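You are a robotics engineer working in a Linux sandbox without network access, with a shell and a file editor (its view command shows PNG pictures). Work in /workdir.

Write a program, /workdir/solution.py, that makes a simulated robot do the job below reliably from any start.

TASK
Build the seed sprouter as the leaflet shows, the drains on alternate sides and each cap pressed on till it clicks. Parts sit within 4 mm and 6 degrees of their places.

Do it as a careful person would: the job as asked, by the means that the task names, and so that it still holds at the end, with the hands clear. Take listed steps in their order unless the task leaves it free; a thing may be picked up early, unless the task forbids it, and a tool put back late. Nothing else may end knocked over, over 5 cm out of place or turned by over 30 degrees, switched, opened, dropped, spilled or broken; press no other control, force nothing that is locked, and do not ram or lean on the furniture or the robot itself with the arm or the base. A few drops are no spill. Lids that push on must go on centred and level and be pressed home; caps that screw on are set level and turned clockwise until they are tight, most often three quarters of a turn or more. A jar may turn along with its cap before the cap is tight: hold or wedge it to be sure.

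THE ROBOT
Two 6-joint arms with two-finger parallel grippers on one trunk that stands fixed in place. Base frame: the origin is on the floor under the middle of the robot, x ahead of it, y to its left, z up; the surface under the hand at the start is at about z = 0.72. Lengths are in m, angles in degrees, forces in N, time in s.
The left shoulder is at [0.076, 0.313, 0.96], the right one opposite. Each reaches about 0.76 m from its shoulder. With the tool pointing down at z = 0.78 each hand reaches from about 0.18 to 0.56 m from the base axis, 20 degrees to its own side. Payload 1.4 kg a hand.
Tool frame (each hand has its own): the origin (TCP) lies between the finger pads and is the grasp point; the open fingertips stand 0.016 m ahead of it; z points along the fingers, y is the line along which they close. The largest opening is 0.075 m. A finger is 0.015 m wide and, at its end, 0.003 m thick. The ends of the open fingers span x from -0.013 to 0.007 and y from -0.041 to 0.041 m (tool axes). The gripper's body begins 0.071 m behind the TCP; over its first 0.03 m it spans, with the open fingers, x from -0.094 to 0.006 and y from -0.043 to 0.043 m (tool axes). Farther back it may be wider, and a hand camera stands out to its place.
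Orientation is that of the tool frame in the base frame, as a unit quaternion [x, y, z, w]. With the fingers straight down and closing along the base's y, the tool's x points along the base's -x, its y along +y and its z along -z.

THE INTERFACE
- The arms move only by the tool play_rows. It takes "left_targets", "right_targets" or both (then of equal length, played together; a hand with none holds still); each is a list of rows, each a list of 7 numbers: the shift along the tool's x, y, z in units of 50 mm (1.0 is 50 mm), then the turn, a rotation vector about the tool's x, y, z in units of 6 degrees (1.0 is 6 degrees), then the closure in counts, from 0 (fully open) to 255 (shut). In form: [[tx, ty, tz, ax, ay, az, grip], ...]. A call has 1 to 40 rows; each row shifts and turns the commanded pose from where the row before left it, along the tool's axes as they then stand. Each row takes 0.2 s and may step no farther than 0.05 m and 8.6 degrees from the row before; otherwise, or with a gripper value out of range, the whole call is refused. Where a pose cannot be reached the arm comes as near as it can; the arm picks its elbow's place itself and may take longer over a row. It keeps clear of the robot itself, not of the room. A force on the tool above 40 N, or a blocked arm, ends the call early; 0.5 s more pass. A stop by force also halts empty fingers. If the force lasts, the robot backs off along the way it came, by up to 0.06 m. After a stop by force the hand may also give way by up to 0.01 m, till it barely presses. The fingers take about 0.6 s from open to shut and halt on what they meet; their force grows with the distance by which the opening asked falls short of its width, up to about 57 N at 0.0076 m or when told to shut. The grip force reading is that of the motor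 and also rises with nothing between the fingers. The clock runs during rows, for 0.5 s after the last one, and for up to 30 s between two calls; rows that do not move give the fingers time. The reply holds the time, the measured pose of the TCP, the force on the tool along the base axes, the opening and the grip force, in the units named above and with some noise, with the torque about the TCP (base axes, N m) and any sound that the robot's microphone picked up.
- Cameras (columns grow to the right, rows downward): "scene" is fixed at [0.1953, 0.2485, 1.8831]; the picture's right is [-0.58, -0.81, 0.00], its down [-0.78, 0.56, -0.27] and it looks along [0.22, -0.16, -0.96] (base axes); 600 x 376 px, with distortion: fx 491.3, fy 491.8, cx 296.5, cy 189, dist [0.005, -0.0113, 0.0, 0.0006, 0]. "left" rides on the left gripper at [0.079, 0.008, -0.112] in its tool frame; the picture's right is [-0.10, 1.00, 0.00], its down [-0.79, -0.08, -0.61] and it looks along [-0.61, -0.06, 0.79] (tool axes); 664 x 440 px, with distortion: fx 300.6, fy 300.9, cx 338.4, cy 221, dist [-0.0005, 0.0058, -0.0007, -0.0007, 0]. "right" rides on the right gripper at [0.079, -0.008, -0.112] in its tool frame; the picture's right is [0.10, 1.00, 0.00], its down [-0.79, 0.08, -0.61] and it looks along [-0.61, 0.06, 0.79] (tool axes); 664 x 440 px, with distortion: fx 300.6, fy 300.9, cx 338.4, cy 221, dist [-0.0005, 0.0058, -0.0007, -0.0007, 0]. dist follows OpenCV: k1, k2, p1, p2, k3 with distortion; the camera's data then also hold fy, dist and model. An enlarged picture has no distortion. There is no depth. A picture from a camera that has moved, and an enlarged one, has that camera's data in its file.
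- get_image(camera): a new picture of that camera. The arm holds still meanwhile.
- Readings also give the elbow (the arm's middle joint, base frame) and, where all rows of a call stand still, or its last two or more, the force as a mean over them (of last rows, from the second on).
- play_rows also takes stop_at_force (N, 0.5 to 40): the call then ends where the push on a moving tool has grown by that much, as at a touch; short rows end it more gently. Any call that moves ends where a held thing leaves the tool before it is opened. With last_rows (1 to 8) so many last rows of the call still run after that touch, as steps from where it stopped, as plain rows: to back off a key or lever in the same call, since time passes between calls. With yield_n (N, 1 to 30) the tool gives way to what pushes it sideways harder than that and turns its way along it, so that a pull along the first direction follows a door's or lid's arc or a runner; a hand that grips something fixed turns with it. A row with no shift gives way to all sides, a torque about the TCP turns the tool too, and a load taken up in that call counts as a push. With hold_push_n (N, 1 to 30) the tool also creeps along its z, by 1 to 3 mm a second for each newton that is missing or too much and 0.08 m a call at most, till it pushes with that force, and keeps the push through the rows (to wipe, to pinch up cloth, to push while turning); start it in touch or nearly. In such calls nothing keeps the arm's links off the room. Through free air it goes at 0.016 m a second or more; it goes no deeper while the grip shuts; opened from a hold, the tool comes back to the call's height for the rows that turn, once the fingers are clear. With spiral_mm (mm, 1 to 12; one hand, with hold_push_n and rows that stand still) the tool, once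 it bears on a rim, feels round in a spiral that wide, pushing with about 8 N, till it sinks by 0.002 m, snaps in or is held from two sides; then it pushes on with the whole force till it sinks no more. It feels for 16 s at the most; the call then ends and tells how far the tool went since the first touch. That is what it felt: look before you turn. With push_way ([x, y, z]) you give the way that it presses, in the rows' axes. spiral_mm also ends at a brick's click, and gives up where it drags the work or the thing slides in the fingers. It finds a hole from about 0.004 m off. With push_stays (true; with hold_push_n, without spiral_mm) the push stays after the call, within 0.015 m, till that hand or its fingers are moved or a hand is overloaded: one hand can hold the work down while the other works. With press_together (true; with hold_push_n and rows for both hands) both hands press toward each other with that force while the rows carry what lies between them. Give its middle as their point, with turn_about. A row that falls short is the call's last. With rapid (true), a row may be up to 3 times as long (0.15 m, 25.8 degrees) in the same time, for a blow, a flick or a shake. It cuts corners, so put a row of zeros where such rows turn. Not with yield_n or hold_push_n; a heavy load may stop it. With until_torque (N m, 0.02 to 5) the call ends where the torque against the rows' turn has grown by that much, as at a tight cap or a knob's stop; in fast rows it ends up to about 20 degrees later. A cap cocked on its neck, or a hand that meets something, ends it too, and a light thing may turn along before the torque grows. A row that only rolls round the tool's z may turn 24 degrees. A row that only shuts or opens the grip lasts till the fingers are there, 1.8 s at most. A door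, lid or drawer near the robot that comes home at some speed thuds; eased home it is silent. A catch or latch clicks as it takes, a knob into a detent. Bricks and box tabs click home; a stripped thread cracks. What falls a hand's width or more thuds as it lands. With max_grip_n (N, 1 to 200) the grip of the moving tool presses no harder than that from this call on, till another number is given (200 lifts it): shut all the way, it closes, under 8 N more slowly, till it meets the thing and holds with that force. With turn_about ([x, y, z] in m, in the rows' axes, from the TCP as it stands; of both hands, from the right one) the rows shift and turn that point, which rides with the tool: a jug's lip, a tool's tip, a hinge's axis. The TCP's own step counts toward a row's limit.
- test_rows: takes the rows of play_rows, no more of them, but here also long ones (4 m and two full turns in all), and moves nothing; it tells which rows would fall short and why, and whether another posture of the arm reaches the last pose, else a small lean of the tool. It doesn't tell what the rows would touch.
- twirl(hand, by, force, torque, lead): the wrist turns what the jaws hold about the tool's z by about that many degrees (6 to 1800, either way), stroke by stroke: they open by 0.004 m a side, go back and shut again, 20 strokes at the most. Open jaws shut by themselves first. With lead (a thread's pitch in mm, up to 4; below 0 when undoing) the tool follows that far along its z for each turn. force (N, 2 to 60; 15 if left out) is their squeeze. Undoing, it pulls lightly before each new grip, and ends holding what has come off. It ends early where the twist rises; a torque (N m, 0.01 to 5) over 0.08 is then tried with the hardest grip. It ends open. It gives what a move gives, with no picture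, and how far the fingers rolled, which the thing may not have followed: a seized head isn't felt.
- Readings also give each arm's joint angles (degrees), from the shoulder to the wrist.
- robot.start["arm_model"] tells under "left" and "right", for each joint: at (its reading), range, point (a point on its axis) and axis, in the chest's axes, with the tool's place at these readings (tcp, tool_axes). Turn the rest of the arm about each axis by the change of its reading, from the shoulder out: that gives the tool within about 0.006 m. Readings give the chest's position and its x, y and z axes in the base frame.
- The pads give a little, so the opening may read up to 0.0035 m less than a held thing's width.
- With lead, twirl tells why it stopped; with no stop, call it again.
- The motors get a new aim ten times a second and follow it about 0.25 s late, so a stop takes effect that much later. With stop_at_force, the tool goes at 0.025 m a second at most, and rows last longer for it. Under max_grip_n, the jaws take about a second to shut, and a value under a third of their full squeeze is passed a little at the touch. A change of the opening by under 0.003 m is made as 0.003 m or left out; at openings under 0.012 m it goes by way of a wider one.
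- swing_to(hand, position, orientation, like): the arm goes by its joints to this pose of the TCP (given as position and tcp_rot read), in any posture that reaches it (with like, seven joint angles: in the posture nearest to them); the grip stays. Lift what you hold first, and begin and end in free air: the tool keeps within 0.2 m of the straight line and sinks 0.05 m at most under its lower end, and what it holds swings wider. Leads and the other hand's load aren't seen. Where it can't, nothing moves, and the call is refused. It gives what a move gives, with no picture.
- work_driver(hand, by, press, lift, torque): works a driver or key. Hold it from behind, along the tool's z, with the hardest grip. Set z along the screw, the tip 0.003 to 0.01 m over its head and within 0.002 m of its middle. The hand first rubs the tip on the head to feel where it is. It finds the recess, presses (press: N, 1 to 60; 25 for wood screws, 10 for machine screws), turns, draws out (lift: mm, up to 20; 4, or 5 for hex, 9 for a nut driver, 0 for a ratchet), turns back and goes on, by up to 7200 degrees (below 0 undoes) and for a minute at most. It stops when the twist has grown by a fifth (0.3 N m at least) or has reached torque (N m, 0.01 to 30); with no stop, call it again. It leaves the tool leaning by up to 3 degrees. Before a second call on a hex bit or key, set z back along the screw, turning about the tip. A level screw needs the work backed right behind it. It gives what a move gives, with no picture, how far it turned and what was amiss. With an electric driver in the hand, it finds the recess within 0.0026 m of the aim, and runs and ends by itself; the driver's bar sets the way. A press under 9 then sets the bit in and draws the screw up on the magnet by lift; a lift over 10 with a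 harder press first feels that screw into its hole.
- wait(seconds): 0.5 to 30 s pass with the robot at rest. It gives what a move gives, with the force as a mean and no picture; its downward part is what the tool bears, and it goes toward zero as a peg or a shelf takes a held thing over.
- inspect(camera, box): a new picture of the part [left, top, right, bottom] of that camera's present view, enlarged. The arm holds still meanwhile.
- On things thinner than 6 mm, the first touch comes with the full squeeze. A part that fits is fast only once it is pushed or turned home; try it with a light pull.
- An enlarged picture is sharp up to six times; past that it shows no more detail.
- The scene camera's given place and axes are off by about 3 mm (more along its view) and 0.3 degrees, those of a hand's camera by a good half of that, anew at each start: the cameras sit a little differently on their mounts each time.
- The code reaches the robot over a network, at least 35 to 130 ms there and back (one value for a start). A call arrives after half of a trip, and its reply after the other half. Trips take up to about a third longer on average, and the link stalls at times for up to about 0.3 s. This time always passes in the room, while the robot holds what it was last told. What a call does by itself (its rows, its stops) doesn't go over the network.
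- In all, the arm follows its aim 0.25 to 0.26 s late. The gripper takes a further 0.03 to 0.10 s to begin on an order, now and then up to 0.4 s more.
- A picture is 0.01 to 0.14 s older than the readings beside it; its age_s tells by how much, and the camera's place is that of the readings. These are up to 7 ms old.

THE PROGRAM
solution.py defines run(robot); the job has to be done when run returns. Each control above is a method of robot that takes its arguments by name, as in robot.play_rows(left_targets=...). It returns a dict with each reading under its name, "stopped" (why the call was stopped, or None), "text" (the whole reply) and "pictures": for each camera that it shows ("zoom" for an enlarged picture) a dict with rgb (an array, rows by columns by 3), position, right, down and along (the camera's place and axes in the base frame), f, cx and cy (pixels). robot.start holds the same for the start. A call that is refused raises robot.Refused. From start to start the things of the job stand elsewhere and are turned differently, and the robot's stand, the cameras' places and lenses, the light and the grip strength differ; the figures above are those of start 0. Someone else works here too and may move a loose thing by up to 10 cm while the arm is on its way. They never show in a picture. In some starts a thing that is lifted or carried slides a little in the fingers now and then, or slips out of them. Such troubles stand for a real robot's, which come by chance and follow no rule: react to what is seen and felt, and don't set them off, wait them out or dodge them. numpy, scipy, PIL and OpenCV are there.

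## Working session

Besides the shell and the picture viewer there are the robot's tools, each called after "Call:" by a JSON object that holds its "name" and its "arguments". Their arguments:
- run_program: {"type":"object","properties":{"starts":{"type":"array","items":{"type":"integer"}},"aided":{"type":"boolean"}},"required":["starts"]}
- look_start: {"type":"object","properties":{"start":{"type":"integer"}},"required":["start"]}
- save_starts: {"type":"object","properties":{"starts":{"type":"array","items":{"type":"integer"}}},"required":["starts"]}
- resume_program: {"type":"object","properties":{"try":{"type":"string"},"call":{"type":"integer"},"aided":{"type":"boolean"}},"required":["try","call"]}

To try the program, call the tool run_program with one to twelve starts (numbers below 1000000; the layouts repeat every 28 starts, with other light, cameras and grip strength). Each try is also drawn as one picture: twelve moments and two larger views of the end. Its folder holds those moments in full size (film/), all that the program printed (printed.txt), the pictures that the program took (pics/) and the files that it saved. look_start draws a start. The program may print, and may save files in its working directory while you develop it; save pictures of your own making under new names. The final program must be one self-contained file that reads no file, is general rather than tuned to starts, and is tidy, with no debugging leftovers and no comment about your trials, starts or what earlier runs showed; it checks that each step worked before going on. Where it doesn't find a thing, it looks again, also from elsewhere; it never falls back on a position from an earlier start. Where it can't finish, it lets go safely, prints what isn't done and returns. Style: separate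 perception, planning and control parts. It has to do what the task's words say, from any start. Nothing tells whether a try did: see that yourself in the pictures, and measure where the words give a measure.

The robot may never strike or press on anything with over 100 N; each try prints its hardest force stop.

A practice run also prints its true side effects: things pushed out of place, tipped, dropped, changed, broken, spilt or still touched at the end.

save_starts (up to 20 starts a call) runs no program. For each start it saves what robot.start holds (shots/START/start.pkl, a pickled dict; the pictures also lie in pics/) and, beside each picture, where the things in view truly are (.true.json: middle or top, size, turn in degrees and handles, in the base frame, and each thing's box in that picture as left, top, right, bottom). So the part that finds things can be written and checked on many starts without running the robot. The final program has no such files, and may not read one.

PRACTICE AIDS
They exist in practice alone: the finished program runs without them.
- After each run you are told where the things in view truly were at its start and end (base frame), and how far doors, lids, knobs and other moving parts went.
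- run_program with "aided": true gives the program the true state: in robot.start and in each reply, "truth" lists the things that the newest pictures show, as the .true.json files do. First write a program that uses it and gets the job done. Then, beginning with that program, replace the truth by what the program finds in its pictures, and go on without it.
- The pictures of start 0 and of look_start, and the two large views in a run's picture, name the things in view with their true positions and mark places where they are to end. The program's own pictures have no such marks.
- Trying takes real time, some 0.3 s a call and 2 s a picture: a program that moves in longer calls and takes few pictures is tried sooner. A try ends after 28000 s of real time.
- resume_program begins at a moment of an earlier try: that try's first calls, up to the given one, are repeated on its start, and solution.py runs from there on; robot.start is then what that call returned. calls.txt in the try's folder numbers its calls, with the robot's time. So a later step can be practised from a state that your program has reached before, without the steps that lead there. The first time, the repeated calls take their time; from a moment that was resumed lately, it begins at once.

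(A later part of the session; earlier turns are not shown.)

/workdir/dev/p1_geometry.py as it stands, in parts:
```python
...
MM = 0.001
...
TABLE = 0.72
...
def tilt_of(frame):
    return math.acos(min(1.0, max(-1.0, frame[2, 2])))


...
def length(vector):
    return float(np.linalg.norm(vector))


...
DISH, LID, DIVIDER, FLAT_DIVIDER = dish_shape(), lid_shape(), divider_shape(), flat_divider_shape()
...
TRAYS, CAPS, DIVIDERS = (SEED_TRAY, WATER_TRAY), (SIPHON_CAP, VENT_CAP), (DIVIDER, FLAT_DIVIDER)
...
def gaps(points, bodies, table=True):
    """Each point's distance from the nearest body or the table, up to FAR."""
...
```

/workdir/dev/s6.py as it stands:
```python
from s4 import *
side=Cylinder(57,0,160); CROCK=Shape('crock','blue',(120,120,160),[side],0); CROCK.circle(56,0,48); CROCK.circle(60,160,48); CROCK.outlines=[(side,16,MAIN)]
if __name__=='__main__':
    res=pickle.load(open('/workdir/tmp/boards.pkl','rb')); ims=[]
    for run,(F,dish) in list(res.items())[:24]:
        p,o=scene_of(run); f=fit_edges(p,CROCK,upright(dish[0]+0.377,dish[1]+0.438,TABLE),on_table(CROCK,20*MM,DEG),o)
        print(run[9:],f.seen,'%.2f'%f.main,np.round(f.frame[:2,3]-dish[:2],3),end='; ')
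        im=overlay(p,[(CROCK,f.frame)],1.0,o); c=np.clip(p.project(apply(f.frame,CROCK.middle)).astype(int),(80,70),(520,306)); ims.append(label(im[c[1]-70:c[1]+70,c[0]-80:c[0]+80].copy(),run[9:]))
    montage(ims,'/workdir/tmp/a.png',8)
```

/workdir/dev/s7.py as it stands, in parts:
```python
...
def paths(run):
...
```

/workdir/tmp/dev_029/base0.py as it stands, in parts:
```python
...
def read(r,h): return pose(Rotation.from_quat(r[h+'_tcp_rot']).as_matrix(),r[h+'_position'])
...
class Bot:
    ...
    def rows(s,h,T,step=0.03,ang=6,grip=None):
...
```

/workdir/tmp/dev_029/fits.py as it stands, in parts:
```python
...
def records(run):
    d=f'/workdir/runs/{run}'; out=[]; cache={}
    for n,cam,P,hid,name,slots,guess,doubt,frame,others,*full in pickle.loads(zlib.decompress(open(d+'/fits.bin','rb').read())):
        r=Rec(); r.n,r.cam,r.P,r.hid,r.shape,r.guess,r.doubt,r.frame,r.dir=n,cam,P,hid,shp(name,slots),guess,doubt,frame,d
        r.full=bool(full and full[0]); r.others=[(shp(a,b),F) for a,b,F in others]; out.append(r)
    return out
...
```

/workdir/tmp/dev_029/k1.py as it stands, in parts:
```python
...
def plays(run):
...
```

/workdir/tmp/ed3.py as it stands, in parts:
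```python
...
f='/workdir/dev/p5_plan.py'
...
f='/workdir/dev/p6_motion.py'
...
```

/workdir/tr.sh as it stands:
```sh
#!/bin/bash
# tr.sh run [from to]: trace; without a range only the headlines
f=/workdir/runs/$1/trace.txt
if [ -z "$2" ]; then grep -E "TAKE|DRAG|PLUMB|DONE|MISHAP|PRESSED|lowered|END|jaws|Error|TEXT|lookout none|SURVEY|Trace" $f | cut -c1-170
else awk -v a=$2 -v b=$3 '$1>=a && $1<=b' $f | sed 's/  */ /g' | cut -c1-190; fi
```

```bash
cd /workdir; ./tr.sh 030_start93 460 530 | grep -v "loosen\| fit " | cut -c1-150
```

```text
 460 545.3 play l 7 d=29.5 g139 (613.6 -24.0 30.3) F [-4.9, 3.1, 1.3] o=34.0 
 462 546.8 play l 2 d=0.0 g255 (614.5 -23.7 30.2) F [0.8, -0.3, 1.2] o=17.6 
 463 549.0 play l 8 d=70.0 g255 (614.9 -23.8 96.8) F [-3.9, 1.7, -1.3] o=17.6 
 464 549.0 held off plan [0.6 -0.0 0.5|0.0 0.1 -0.0]
 464 549.0 INSTALL siphon cap on (425,-50,109.1 y-90.0 t0.1)
 465 552.1 play l 10 d=228.7 g255 (416.9 -79.4 207.2) F [3.2, -2.8, 0.0] o=17.6 
 466 552.1 lookout [-195. -200. 196.]
 467 556.2 play r 2 d=0.0 g255 (283.1 -339.8 271.1) F [-0.3, 0.3, 0.0] o=0.0 
 468 558.4 play r 8 d=123.3 g255 (345.8 -236.6 256.0) F [3.0, -0.7, 0.9] o=0.0 
 469 558.4 bring to 55.0 from [-1.4 1.0 55.8|-0.1 0.1 0.0]
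 471 558.4 bring to 26.0 from [-0.8 0.7 55.7|0.1 0.2 0.0]
 472 561.2 play l 7 d=29.7 g255 (416.6 -81.1 179.9) F [-1.9, 1.4, -0.7] o=17.6 
 474 561.2 bring to 26.0 from [-1.1 -1.7 28.7|-0.2 0.1 -0.0]
 475 563.5 play l 6 d=3.3 g255 (418.2 -79.9 178.4) F [0.0, 0.3, 2.3] o=17.6 
 477 563.5 bring to 16.0 from [-0.4 -1.1 27.4|-0.2 0.1 -0.0]
 478 565.6 play l 5 d=11.5 g255 (418.1 -79.0 166.4) F [-0.3, 0.3, 1.1] o=17.6 
 479 567.4 play l 6 d=0.7 g255 (418.6 -79.5 167.5) F [-0.7, 0.2, 1.5] o=17.6 
 481 567.4 LOWER from [0.3 -0.3 16.6|0.2 -0.1 -0.0] in hand (11,0,-700.8 y30.0 t135.0)
 481 567.4 inch [-0. -0. -2.5] lag 0.0
 482 569.0 play l 2 d=2.5 g255 (418.5 -79.9 164.2) F [-0.1, 0.3, 1.5] o=17.6 
 482 569.0 inch [-0. -0. -2.5] lag -0.5
 483 570.0 play l 2 d=2.5 g255 (418.6 -79.5 161.7) F [-1.6, 0.8, 0.9] o=17.6 
 483 570.0 inch [-0. -0. -2.5] lag -0.5
 484 571.0 play l 2 d=2.5 g255 (419.5 -80.4 160.9) F [-2.2, 0.7, 3.3] o=17.6 
 484 571.0 inch [-0. -0. -2.5] lag 1.2
 485 572.0 play l 2 d=2.5 g255 (419.4 -80.9 160.4) F [-2.0, 2.4, 6.0] o=17.6 
 485 572.0 lowered [1.2 -1.4 9.7|-0.2 -0.3 -0.0] lag 3.2
 487 573.4 play l 3 d=19.2 g255 (419.9 -81.2 172.8) F [-0.6, -0.1, -2.3] o=17.6 
 488 573.4 bring to 16.0 from [1.4 -0.4 22.5|-0.5 -0.4 -0.0]
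 489 575.6 play l 6 d=6.6 g255 (418.2 -81.1 170.2) F [1.6, -0.5, 1.1] o=17.6 
 490 577.4 play l 6 d=3.9 g255 (418.0 -80.8 165.7) F [-0.1, 0.4, 1.9] o=17.6 
 492 577.4 bring to 16.0 from [0.3 0.9 15.3|0.5 0.1 -0.0]
 493 579.7 play l 6 d=1.1 g255 (418.2 -81.1 166.2) F [-0.5, -0.1, 1.4] o=17.6 
 494 581.6 play l 6 d=1.2 g255 (417.7 -81.9 166.9) F [0.2, -0.9, 0.9] o=17.6 
 496 581.6 LOWER from [-0.1 0.1 16.3|0.0 -0.1 0.0] in hand (11,0,-701.2 y30.1 t134.6)
 496 581.6 inch [-0. -0. -2.5] lag 0.0
 497 583.1 play l 2 d=2.5 g255 (417.5 -82.2 164.2) F [-0.2, 0.2, 1.8] o=17.6 
 497 583.1 inch [-0. -0. -2.5] lag 0.0
 498 584.1 play l 2 d=2.5 g255 (417.2 -82.2 161.4) F [0.1, 0.0, 1.4] o=17.6 
 498 584.1 inch [-0. -0. -2.5] lag -0.3
 499 585.1 play l 2 d=2.5 g255 (417.1 -81.7 160.0) F [0.4, -0.8, 0.9] o=17.6 
 499 585.1 inch [-0. -0. -2.5] lag 0.8
 500 586.2 play l 2 d=2.5 g255 (417.4 -82.0 157.2) F [-0.3, 0.1, 2.1] o=17.6 
 500 586.2 inch [-0. -0. -2.5] lag 0.5
 501 587.2 play l 2 d=2.5 g255 (417.4 -82.0 153.9) F [0.3, -0.5, 0.9] o=17.6 
 501 587.2 inch [-0. -0. -2.5] lag -0.3
 502 588.2 play l 2 d=2.5 g255 (417.4 -81.7 152.1) F [-1.6, 0.3, 1.6] o=17.6 
 502 588.2 inch [-0. -0. -2.2] lag 0.4
 503 589.2 play l 2 d=2.2 g255 (417.6 -82.5 151.4) F [-1.6, 2.1, 5.0] o=17.6 
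 503 589.2 lowered [-0.1 0.1 1.0|-0.2 -0.2 0.0] lag 1.9
 504 590.9 play l 5 d=23.1 g255 (417.5 -81.6 150.2) F [1.0, -1.2, 8.2] o=17.6 
 504 590.9 pushed 6.0 F [ 1. -1.2 8.2] drift [-0.1 0.9 -1.2|0.1 0.0 0.2]
 505 592.1 play l 3 d=14.8 g255 (416.2 -80.8 148.6) F [0.3, -1.3, 10.8] o=17.6 
 505 592.1 pushed 9.5 F [ 0.3 -1.3 10.8] drift [-1.4 1.7 -1.6|0.4 0.2 0.1]
 506 593.3 play l 3 d=15.0 g255 (415.5 -79.6 146.0) F [0.6, -0.8, 15.0] o=17.6 
 506 593.3 TEXT heard: snap
 506 593.3 pushed 13.0 F [ 0.6 -0.8 15. ] drift [-2.1 2.9 -2.6|0.8 0.6 0.2]
 507 595.6 play l 8 d=50.6 g255 (418.3 -84.1 150.1) F [-1.8, 1.8, 7.9] o=17.6 
 507 595.6 pushed 0.0 F [-1.8 1.8 7.9] drift [0.7 -1.6 4.1|-0.8 -0.3 -0.1]
 507 595.6 PRESSED clicked True
 507 595.6 plumb from [ 1.8 -3.3]
 509 595.6 inch [-0.5 3. -0. ] lag 4.1
 510 597.1 play l 2 d=3.0 g255 (418.4 -83.9 150.4) F [0.2, -1.2, 4.4] o=17.6 
 512 597.1 inch [ 0.1 3. -0. ] lag 4.4
 513 598.6 play l 2 d=3.0 g255 (419.0 -83.1 150.6) F [0.3, -2.8, 3.8] o=17.6 
 515 598.6 inch [ 0.1 3. -0. ] lag 4.6
 516 600.1 play l 2 d=3.0 g255 (419.1 -81.0 150.9) F [2.0, -3.4, 2.2] o=17.6 
 518 600.1 inch [ 0.2 3. -0. ] lag 4.9
 519 601.6 play l 2 d=3.0 g255 (419.2 -78.3 150.8) F [2.0, -4.2, 1.1] o=17.6 
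 521 601.6 inch [ 0.5 3. -0. ] lag 4.8
 522 603.0 play l 2 d=3.0 g255 (419.3 -76.6 151.3) F [0.9, -4.5, 1.0] o=17.6 
 524 603.0 PLUMB [-0.2 -1.1] base dish 
 524 603.0 let go at [1.9 2.8 0.9|-2.3 -1.0 -0.0]
 525 605.2 play l 2 d=0.0 g163 (419.0 -77.8 151.9) F [0.5, -2.0, -0.4] o=27.6 
 526 607.4 play l 8 d=62.0 g163 (419.3 -77.5 204.5) F [0.6, -0.4, -1.5] o=27.6 
 527 607.4 DONE siphon cap rel [0.0 0.0 0.0|0.0 0.0 0.0] at (426,-84,120.1 y-26.5 t0.2)
 527 607.4 tick siphon cap
 527 607.4 TAKE water tray (340,-247,-0.0 y-107.8 t0.0) right lean 10 cost 2.9 
 528 611.9 play l 17 d=478.3 g163 (285.7 338.1 274.8) F [1.6, 0.8, 0.8] o=27.6 
 529 613.2 play r 2 d=0.0 g194 (345.6 -236.1 255.9) F [-1.2, -0.8, -1.6] o=18.0 
 530 618.8 play r 25 d=160.7 g194 (394.3 -286.0 108.8) F [1.0, -0.3, 0.9] o=18.0 
```

```bash
cd /workdir && for s in 70 68 93; do grep MISHAP runs/030_start$s/trace.txt; done; n=$(grep "MISHAP.*met something" runs/030_start70/trace.txt | awk '{print $1}'); ./tr.sh 030_start70 $((n-22)) $((n+6)) | grep -v "loosen" | cut -c1-170
```

```text
 479  543.5 MISHAP the water tray is not where it was
 614  704.2 MISHAP the left hand has met something on its way down
 439  510.8 MISHAP the siphon cap is not where it was
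 677  779.0 MISHAP the siphon cap does not go in
 240  277.1 MISHAP the water tray has been moved
 363  419.0 MISHAP the seed tray does not line up
 592 675.0 fit l x2.3 lid n90 m0.94 0.70 r0.00 s0.86 [-0.8 -0.3 -0.8|-0.2 0.3 0.2] sd [2.3 2.2 2.2|0.7 0.7 0.7]
 592 675.0 fit l x2.3 lid n90 m0.94 0.70 r0.00 s0.86 [-0.8 -0.3 -0.8|-0.2 0.3 0.2] sd [5.0 3.4 4.8|3.6 6.2 0.9]
 592 675.0 fit l x2.3 water tray n108 m0.83 0.91 r0.82 s0.85 [0.1 -0.1 0.0|-0.0 -0.0 -0.0] sd [0.7 0.8 0.7|0.3 0.3 0.3]
 592 675.0 fit l x2.3 water tray n108 m0.83 0.91 r0.82 s0.85 [0.1 -0.1 -0.0|-0.0 -0.0 -0.1] sd [4.3 4.3 0.8|0.4 0.4 2.8]
 592 675.0 bring to 21.0 from [-2.0 -2.4 37.1|-0.2 0.1 0.4]
 593 677.1 play r 5 d=16.4 g255 (468.6 100.5 234.6) F [-1.4, -1.3, 0.5] o=31.8 
 594 677.1 fit l x2.5 lid n89 m0.94 0.69 r0.00 s0.86 [-0.0 -0.1 0.2|-0.1 0.1 -0.0] sd [1.1 1.3 1.1|0.4 0.4 0.4]
 594 677.1 fit l x2.5 lid n89 m0.94 0.69 r0.00 s0.86 [-0.0 -0.1 0.2|-0.1 0.1 -0.0] sd [4.6 2.9 4.4|3.6 6.1 0.7]
 594 677.1 fit l x2.5 water tray n98 m0.83 0.91 r0.54 s0.78 [0.0 0.0 -0.0|0.1 0.1 0.0] sd [0.6 0.7 0.6|0.3 0.3 0.3]
 594 677.1 fit l x2.5 water tray n98 m0.83 0.91 r0.54 s0.78 [0.0 0.0 -0.0|0.1 0.1 0.0] sd [4.3 4.3 0.7|0.3 0.3 2.8]
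 594 677.1 bring to 11.0 from [0.8 0.2 21.3|-0.1 -0.0 0.4]
 595 679.0 play r 5 d=10.3 g255 (468.3 100.4 224.7) F [0.2, 0.0, 0.5] o=31.8 
 596 680.7 play r 6 d=0.7 g255 (467.3 100.4 222.3) F [1.5, 1.8, 0.6] o=31.8 
 597 680.7 fit l x2.6 lid n88 m0.88 0.64 r0.00 s0.80 [1.2 -1.2 -0.5|-0.1 0.2 -0.2] sd [1.0 1.2 1.0|0.4 0.4 0.4]
 597 680.7 fit l x2.6 lid n88 m0.88 0.63 r0.00 s0.80 [1.2 -1.2 -0.5|-0.1 0.2 -0.2] sd [4.6 2.8 4.4|3.5 6.2 0.7]
 597 680.7 fit l x2.6 water tray n91 m0.85 0.90 r0.48 s0.77 [0.0 0.1 0.0|0.1 0.0 0.0] sd [0.5 0.6 0.6|0.3 0.3 0.3]
 597 680.7 fit l x2.6 water tray n91 m0.85 0.90 r0.41 s0.75 [0.0 0.1 0.0|0.1 0.0 0.1] sd [4.3 4.3 0.6|0.3 0.3 2.8]
 597 680.7 bring to 11.0 from [0.5 -0.7 8.8|-0.3 0.0 -0.5]
 598 682.7 play r 6 d=2.3 g255 (467.5 100.6 224.6) F [1.4, 1.9, -0.5] o=31.8 
 599 684.5 play r 6 d=0.8 g255 (467.0 100.8 225.4) F [1.2, 1.8, -0.5] o=31.8 
 600 684.5 fit l x2.6 lid n88 m0.90 0.63 r0.00 s0.81 [0.2 -0.1 -0.6|-0.0 0.1 -0.2] sd [0.7 0.9 0.8|0.3 0.3 0.3]
 600 684.5 fit l x2.6 lid n88 m0.90 0.63 r0.00 s0.81 [0.2 -0.2 -0.6|-0.0 0.1 -0.2] sd [4.5 2.7 4.3|3.5 6.2 0.7]
 600 684.5 fit l x2.6 water tray n92 m0.83 0.90 r0.39 s0.74 [0.1 0.2 -0.1|0.0 0.1 0.0] sd [0.5 0.6 0.6|0.3 0.3 0.3]
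 600 684.5 fit l x2.6 water tray n92 m0.83 0.91 r0.40 s0.74 [0.1 0.2 -0.1|0.1 0.0 0.0] sd [4.3 4.3 0.6|0.3 0.3 2.8]
 600 684.5 LOWER from [0.2 -0.1 11.7|0.1 0.1 -0.2] in hand (17,0,-696.8 y59.9 t134.7)
 600 684.5 inch [-0. -0. -5.] lag 0.0
 601 685.7 play r 2 d=5.0 g255 (467.1 100.9 221.3) F [1.8, 2.9, 0.5] o=31.8 
 601 685.7 inch [-0. -0. -5.] lag 0.9
 602 686.7 play r 2 d=5.0 g255 (467.2 100.9 216.7) F [0.3, 1.4, 1.0] o=31.8 
 602 686.7 inch [-0. -0. -3.5] lag 1.3
 603 687.6 play r 2 d=3.5 g255 (467.4 100.8 213.9) F [1.8, 1.5, 3.5] o=31.8 
 603 687.6 lowered [0.7 -0.1 0.2|0.2 -0.0 -0.2] lag 2.0
 604 687.6 fit l x2.7 lid n87 m0.86 0.73 r0.00 s0.82 [-0.1 0.0 0.1|0.0 -0.1 -0.0] sd [0.9 1.0 1.0|0.4 0.3 0.3]
 604 687.6 fit l x2.7 lid n87 m0.86 0.72 r0.00 s0.82 [-0.0 0.0 0.1|0.1 -0.1 -0.0] sd [4.5 2.7 4.4|3.5 6.2 0.7]
 604 687.6 fit l x2.7 water tray n44 m0.91 0.84 r0.00 s0.89 [0.1 0.3 -0.1|0.1 0.2 -0.2] sd [0.5 0.6 0.5|0.3 0.3 0.3]
 604 687.6 fit l x2.7 water tray n44 m0.88 0.80 r0.00 s0.85 [0.2 0.2 0.0|0.0 0.3 -0.2] sd [4.3 4.3 0.6|0.3 0.3 2.8]
 604 687.6 let go at [0.6 -0.1 0.3|0.3 -0.1 -0.2]
 605 689.0 play r 2 d=0.0 g119 (467.9 101.0 214.0) F [1.3, 0.4, 1.0] o=39.9 
 606 690.8 play r 6 d=47.1 g119 (469.5 103.5 259.7) F [-0.5, -1.4, -2.2] o=39.9 
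 607 690.8 fit l x3.0 water tray n44 m0.84 0.71 r0.00 s0.79 [0.1 0.1 0.1|0.1 -0.1 0.1] sd [0.5 0.6 0.5|0.3 0.3 0.2]
 607 690.8 fit l x3.0 water tray n39 m0.93 0.47 r0.00 s0.78 [1.2 -0.7 -0.2|-0.2 -0.2 0.2] sd [4.3 4.3 0.6|0.3 0.3 2.8]
 608 690.8 fit l x3.1 lid n98 m0.89 0.64 r0.00 s0.80 [-0.2 0.4 -0.0|-0.3 0.2 0.0] sd [1.5 1.6 1.6|1.4 1.4 1.4]
 608 690.8 fit l x3.1 lid n98 m0.88 0.65 r0.00 s0.80 [-0.3 0.4 0.0|-0.3 0.2 0.0] sd [3.2 3.3 3.2|3.2 3.2 3.2]
 609 690.8 fit r x1.7 lid n75 m0.87 0.48 r0.00 s0.74 [-0.8 -0.2 1.5|-0.0 0.1 -0.0] sd [1.5 1.6 1.4|0.5 0.5 0.5]
 609 690.8 fit r x1.7 lid n75 m0.87 0.49 r0.00 s0.74 [-0.8 -0.2 1.5|-0.1 0.1 0.0] sd [3.2 3.2 3.2|2.9 2.9 2.9]
 609 690.8 DONE lid rel [0.3 0.3 0.5|-0.0 0.1 -0.2] at (473,99,179.4 y89.6 t0.1)
 609 690.8 tick lid
 609 690.8 TAKE vent cap (327,161,0.0 y-0.0 t0.0) left lean 20 cost 3.0 
 610 696.7 play r 20 d=490.2 g119 (290.1 -342.3 273.5) F [2.3, -0.6, 0.7] o=39.9 
 611 698.0 play l 2 d=0.0 g109 (427.9 260.3 339.6) F [0.8, 0.4, 1.6] o=42.7 
 612 700.9 play l 11 d=291.8 g109 (354.0 163.4 101.6) F [-5.0, 7.3, 19.5] o=43.0 
 613 703.0 play l 8 d=29.4 g109 (339.7 164.9 95.0) F [-7.9, 9.7, 26.4] o=43.0 
 614 704.2 play l 3 d=16.0 g109 (305.7 166.5 99.0) F [-2.4, 1.6, -0.5] o=42.7 
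 614 704.2 MISHAP the left hand has met something on its way down
 614 704.2 TAKE vent cap (327,161,0.0 y-0.0 t0.0) left lean 20 cost 3.6 
 615 707.0 play l 7 d=21.3 g109 (320.5 163.4 90.1) F [0.1, 1.1, 1.3] o=42.7 
 616 707.0 fit l x4.7 vent cap n84 m0.91 0.00 r0.00 s0.91 [-1.3 -0.3 0.4|0.0 0.2 -0.0] sd [2.2 2.2 2.0|0.6 0.6 0.6]
 617 709.1 play l 7 d=39.5 g109 (325.7 161.9 52.7) F [0.1, -0.4, 1.0] o=42.7 
 618 709.1 fit l x4.2 vent cap n85 m0.91 0.00 r0.00 s0.91 [-0.6 0.4 -0.2|0.1 0.3 -0.0] sd [1.5 1.3 1.6|0.5 0.5 0.6]
 618 709.1 vague vent cap 0.9
 619 711.2 play l 7 d=31.9 g109 (323.9 163.0 20.1) F [0.0, -0.1, -0.5] o=42.7 
 620 711.2 fit l x3.8 vent cap n84 m0.92 0.00 r0.00 s0.92 [-0.0 0.1 -0.6|0.2 0.2 -0.0] sd [1.4 1.2 1.4|0.5 0.5 0.6]
```

```bash
cd /workdir/dev && cat > s13.py <<'E'
from s7 import *
# gap of travel moves to the stack and loose parts, by the bodies of the nearest fit record
def check(run,show=8*MM,calls=()):
    R=records(run); plays={n:(k,r) for n,k,r in pickle.loads(zlib.decompress(open(f'/workdir/runs/{run}/plays.bin','rb').read()))[0]}; ns=np.array([r.n for r in R]); out=[]
    for n,h,P,room in paths(run):
        k,r=plays[n]; rows=np.array(k[h+'_targets'])
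        if length(rows[:,:3].sum(0))*50<100 or not (ns<n).any(): continue
        rec=R[np.flatnonzero(ns<n)[-1]]; bodies=[(s,F) for s,F in rec.others+[(rec.shape,rec.frame)] if tilt_of(F)<0.1]
        dish=[F for s,F in bodies if s is DISH]
        if not dish: continue
        stack=[(s,F) for s,F in bodies if s in (DISH,LID,*TRAYS) and length((F-dish[0])[:2,3])<0.012 and abs(((F[2,3]-TABLE)/MM-39+17)%35-17)<5]
        if not stack: continue
        g=(gaps(P,stack,table=False)-room).min(1); f=r[h+'_force']
        if g[2:].min()<show or f[2]>9 or n in calls: out.append('%d%s gap %.0f@%d/%d (ends %.0f %.0f) Fz %.0f'%(n,h[0],g.min()/MM,g.argmin(),len(g),g[0]/MM,g[-1]/MM,f[2]))
        if n in calls: print(np.round(g/MM))
    print(run,'; '.join(out),flush=True)
if __name__=='__main__':
    check('030_start70',calls=(612,))
    for run in sys.argv[1:]: check(run)
E
timeout 570 python3 s13.py $(ls ../runs | grep -E "^0(22|23|29|30)")
```

```text
[40. 40. 40. 40. 40. 40. 40. 40. 40. 27. 11. 11. 18. 24. 21. 15. 14.  7.
  6.  5.  4.  6.]
030_start70 612l gap 4@20/22 (ends 40 6) Fz 20
022_start56 627l gap 7@40/44 (ends 30 9) Fz 0; 636l gap 6@3/44 (ends 8 33) Fz 0
022_start57 
022_start58 
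022_start59 
022_start60 
022_start61 
022_start62 
022_start63 
022_start64 
022_start65 
022_start66 
022_start67 
023_start14 
023_start15 
023_start16 
023_start17 
023_start18 532l gap 6@18/20 (ends 25 6) Fz 0; 541l gap 7@2/22 (ends 7 40) Fz 0; 586l gap 2@21/24 (ends 40 4) Fz 2; 595l gap 6@2/22 (ends 6 29) Fz -2
023_start19 
023_start20 
023_start21 
023_start22 
023_start23 
023_start24 
023_start25 
029_start71 
029_start80 
030_start68 
030_start70 612l gap 4@20/22 (ends 40 6) Fz 20
030_start72 
030_start73 
030_start74 
030_start75 
030_start77 
030_start79 
030_start88 
030_start89 
030_start92 
030_start93 
```

```bash
cd /workdir && ls && wc -l dev/p*.py && cat build.sh
```

```text
build.sh
dev
last.sh
low.sh
ov.sh
pics
runs
shots
solution.py
start0
tmp
tools.py
tr.sh
   531 dev/p1_geometry.py
   250 dev/p2_fit.py
   184 dev/p3_find.py
   482 dev/p4_world.py
   449 dev/p5_plan.py
   113 dev/p6_motion.py
   526 dev/p7_job.py
     6 dev/pv.py
  2541 total
#!/bin/bash
# build.sh [final|extra.py]
cd /workdir/dev
python3 - "$@" <<'P'
import glob,sys
s='\n\n\n'.join(open(f).read().strip('\n') for f in sorted(glob.glob('p[0-9]*_*.py')))+'\n'
if sys.argv[1:]!=['final']:
    for f in sys.argv[1:]: s+='\n\n'+open(f).read()
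    s+=open('trace.py').read()
open('/workdir/solution.py','w').write(s); compile(s,'solution.py','exec'); print(len(s.split('\n')),'lines')
P
```

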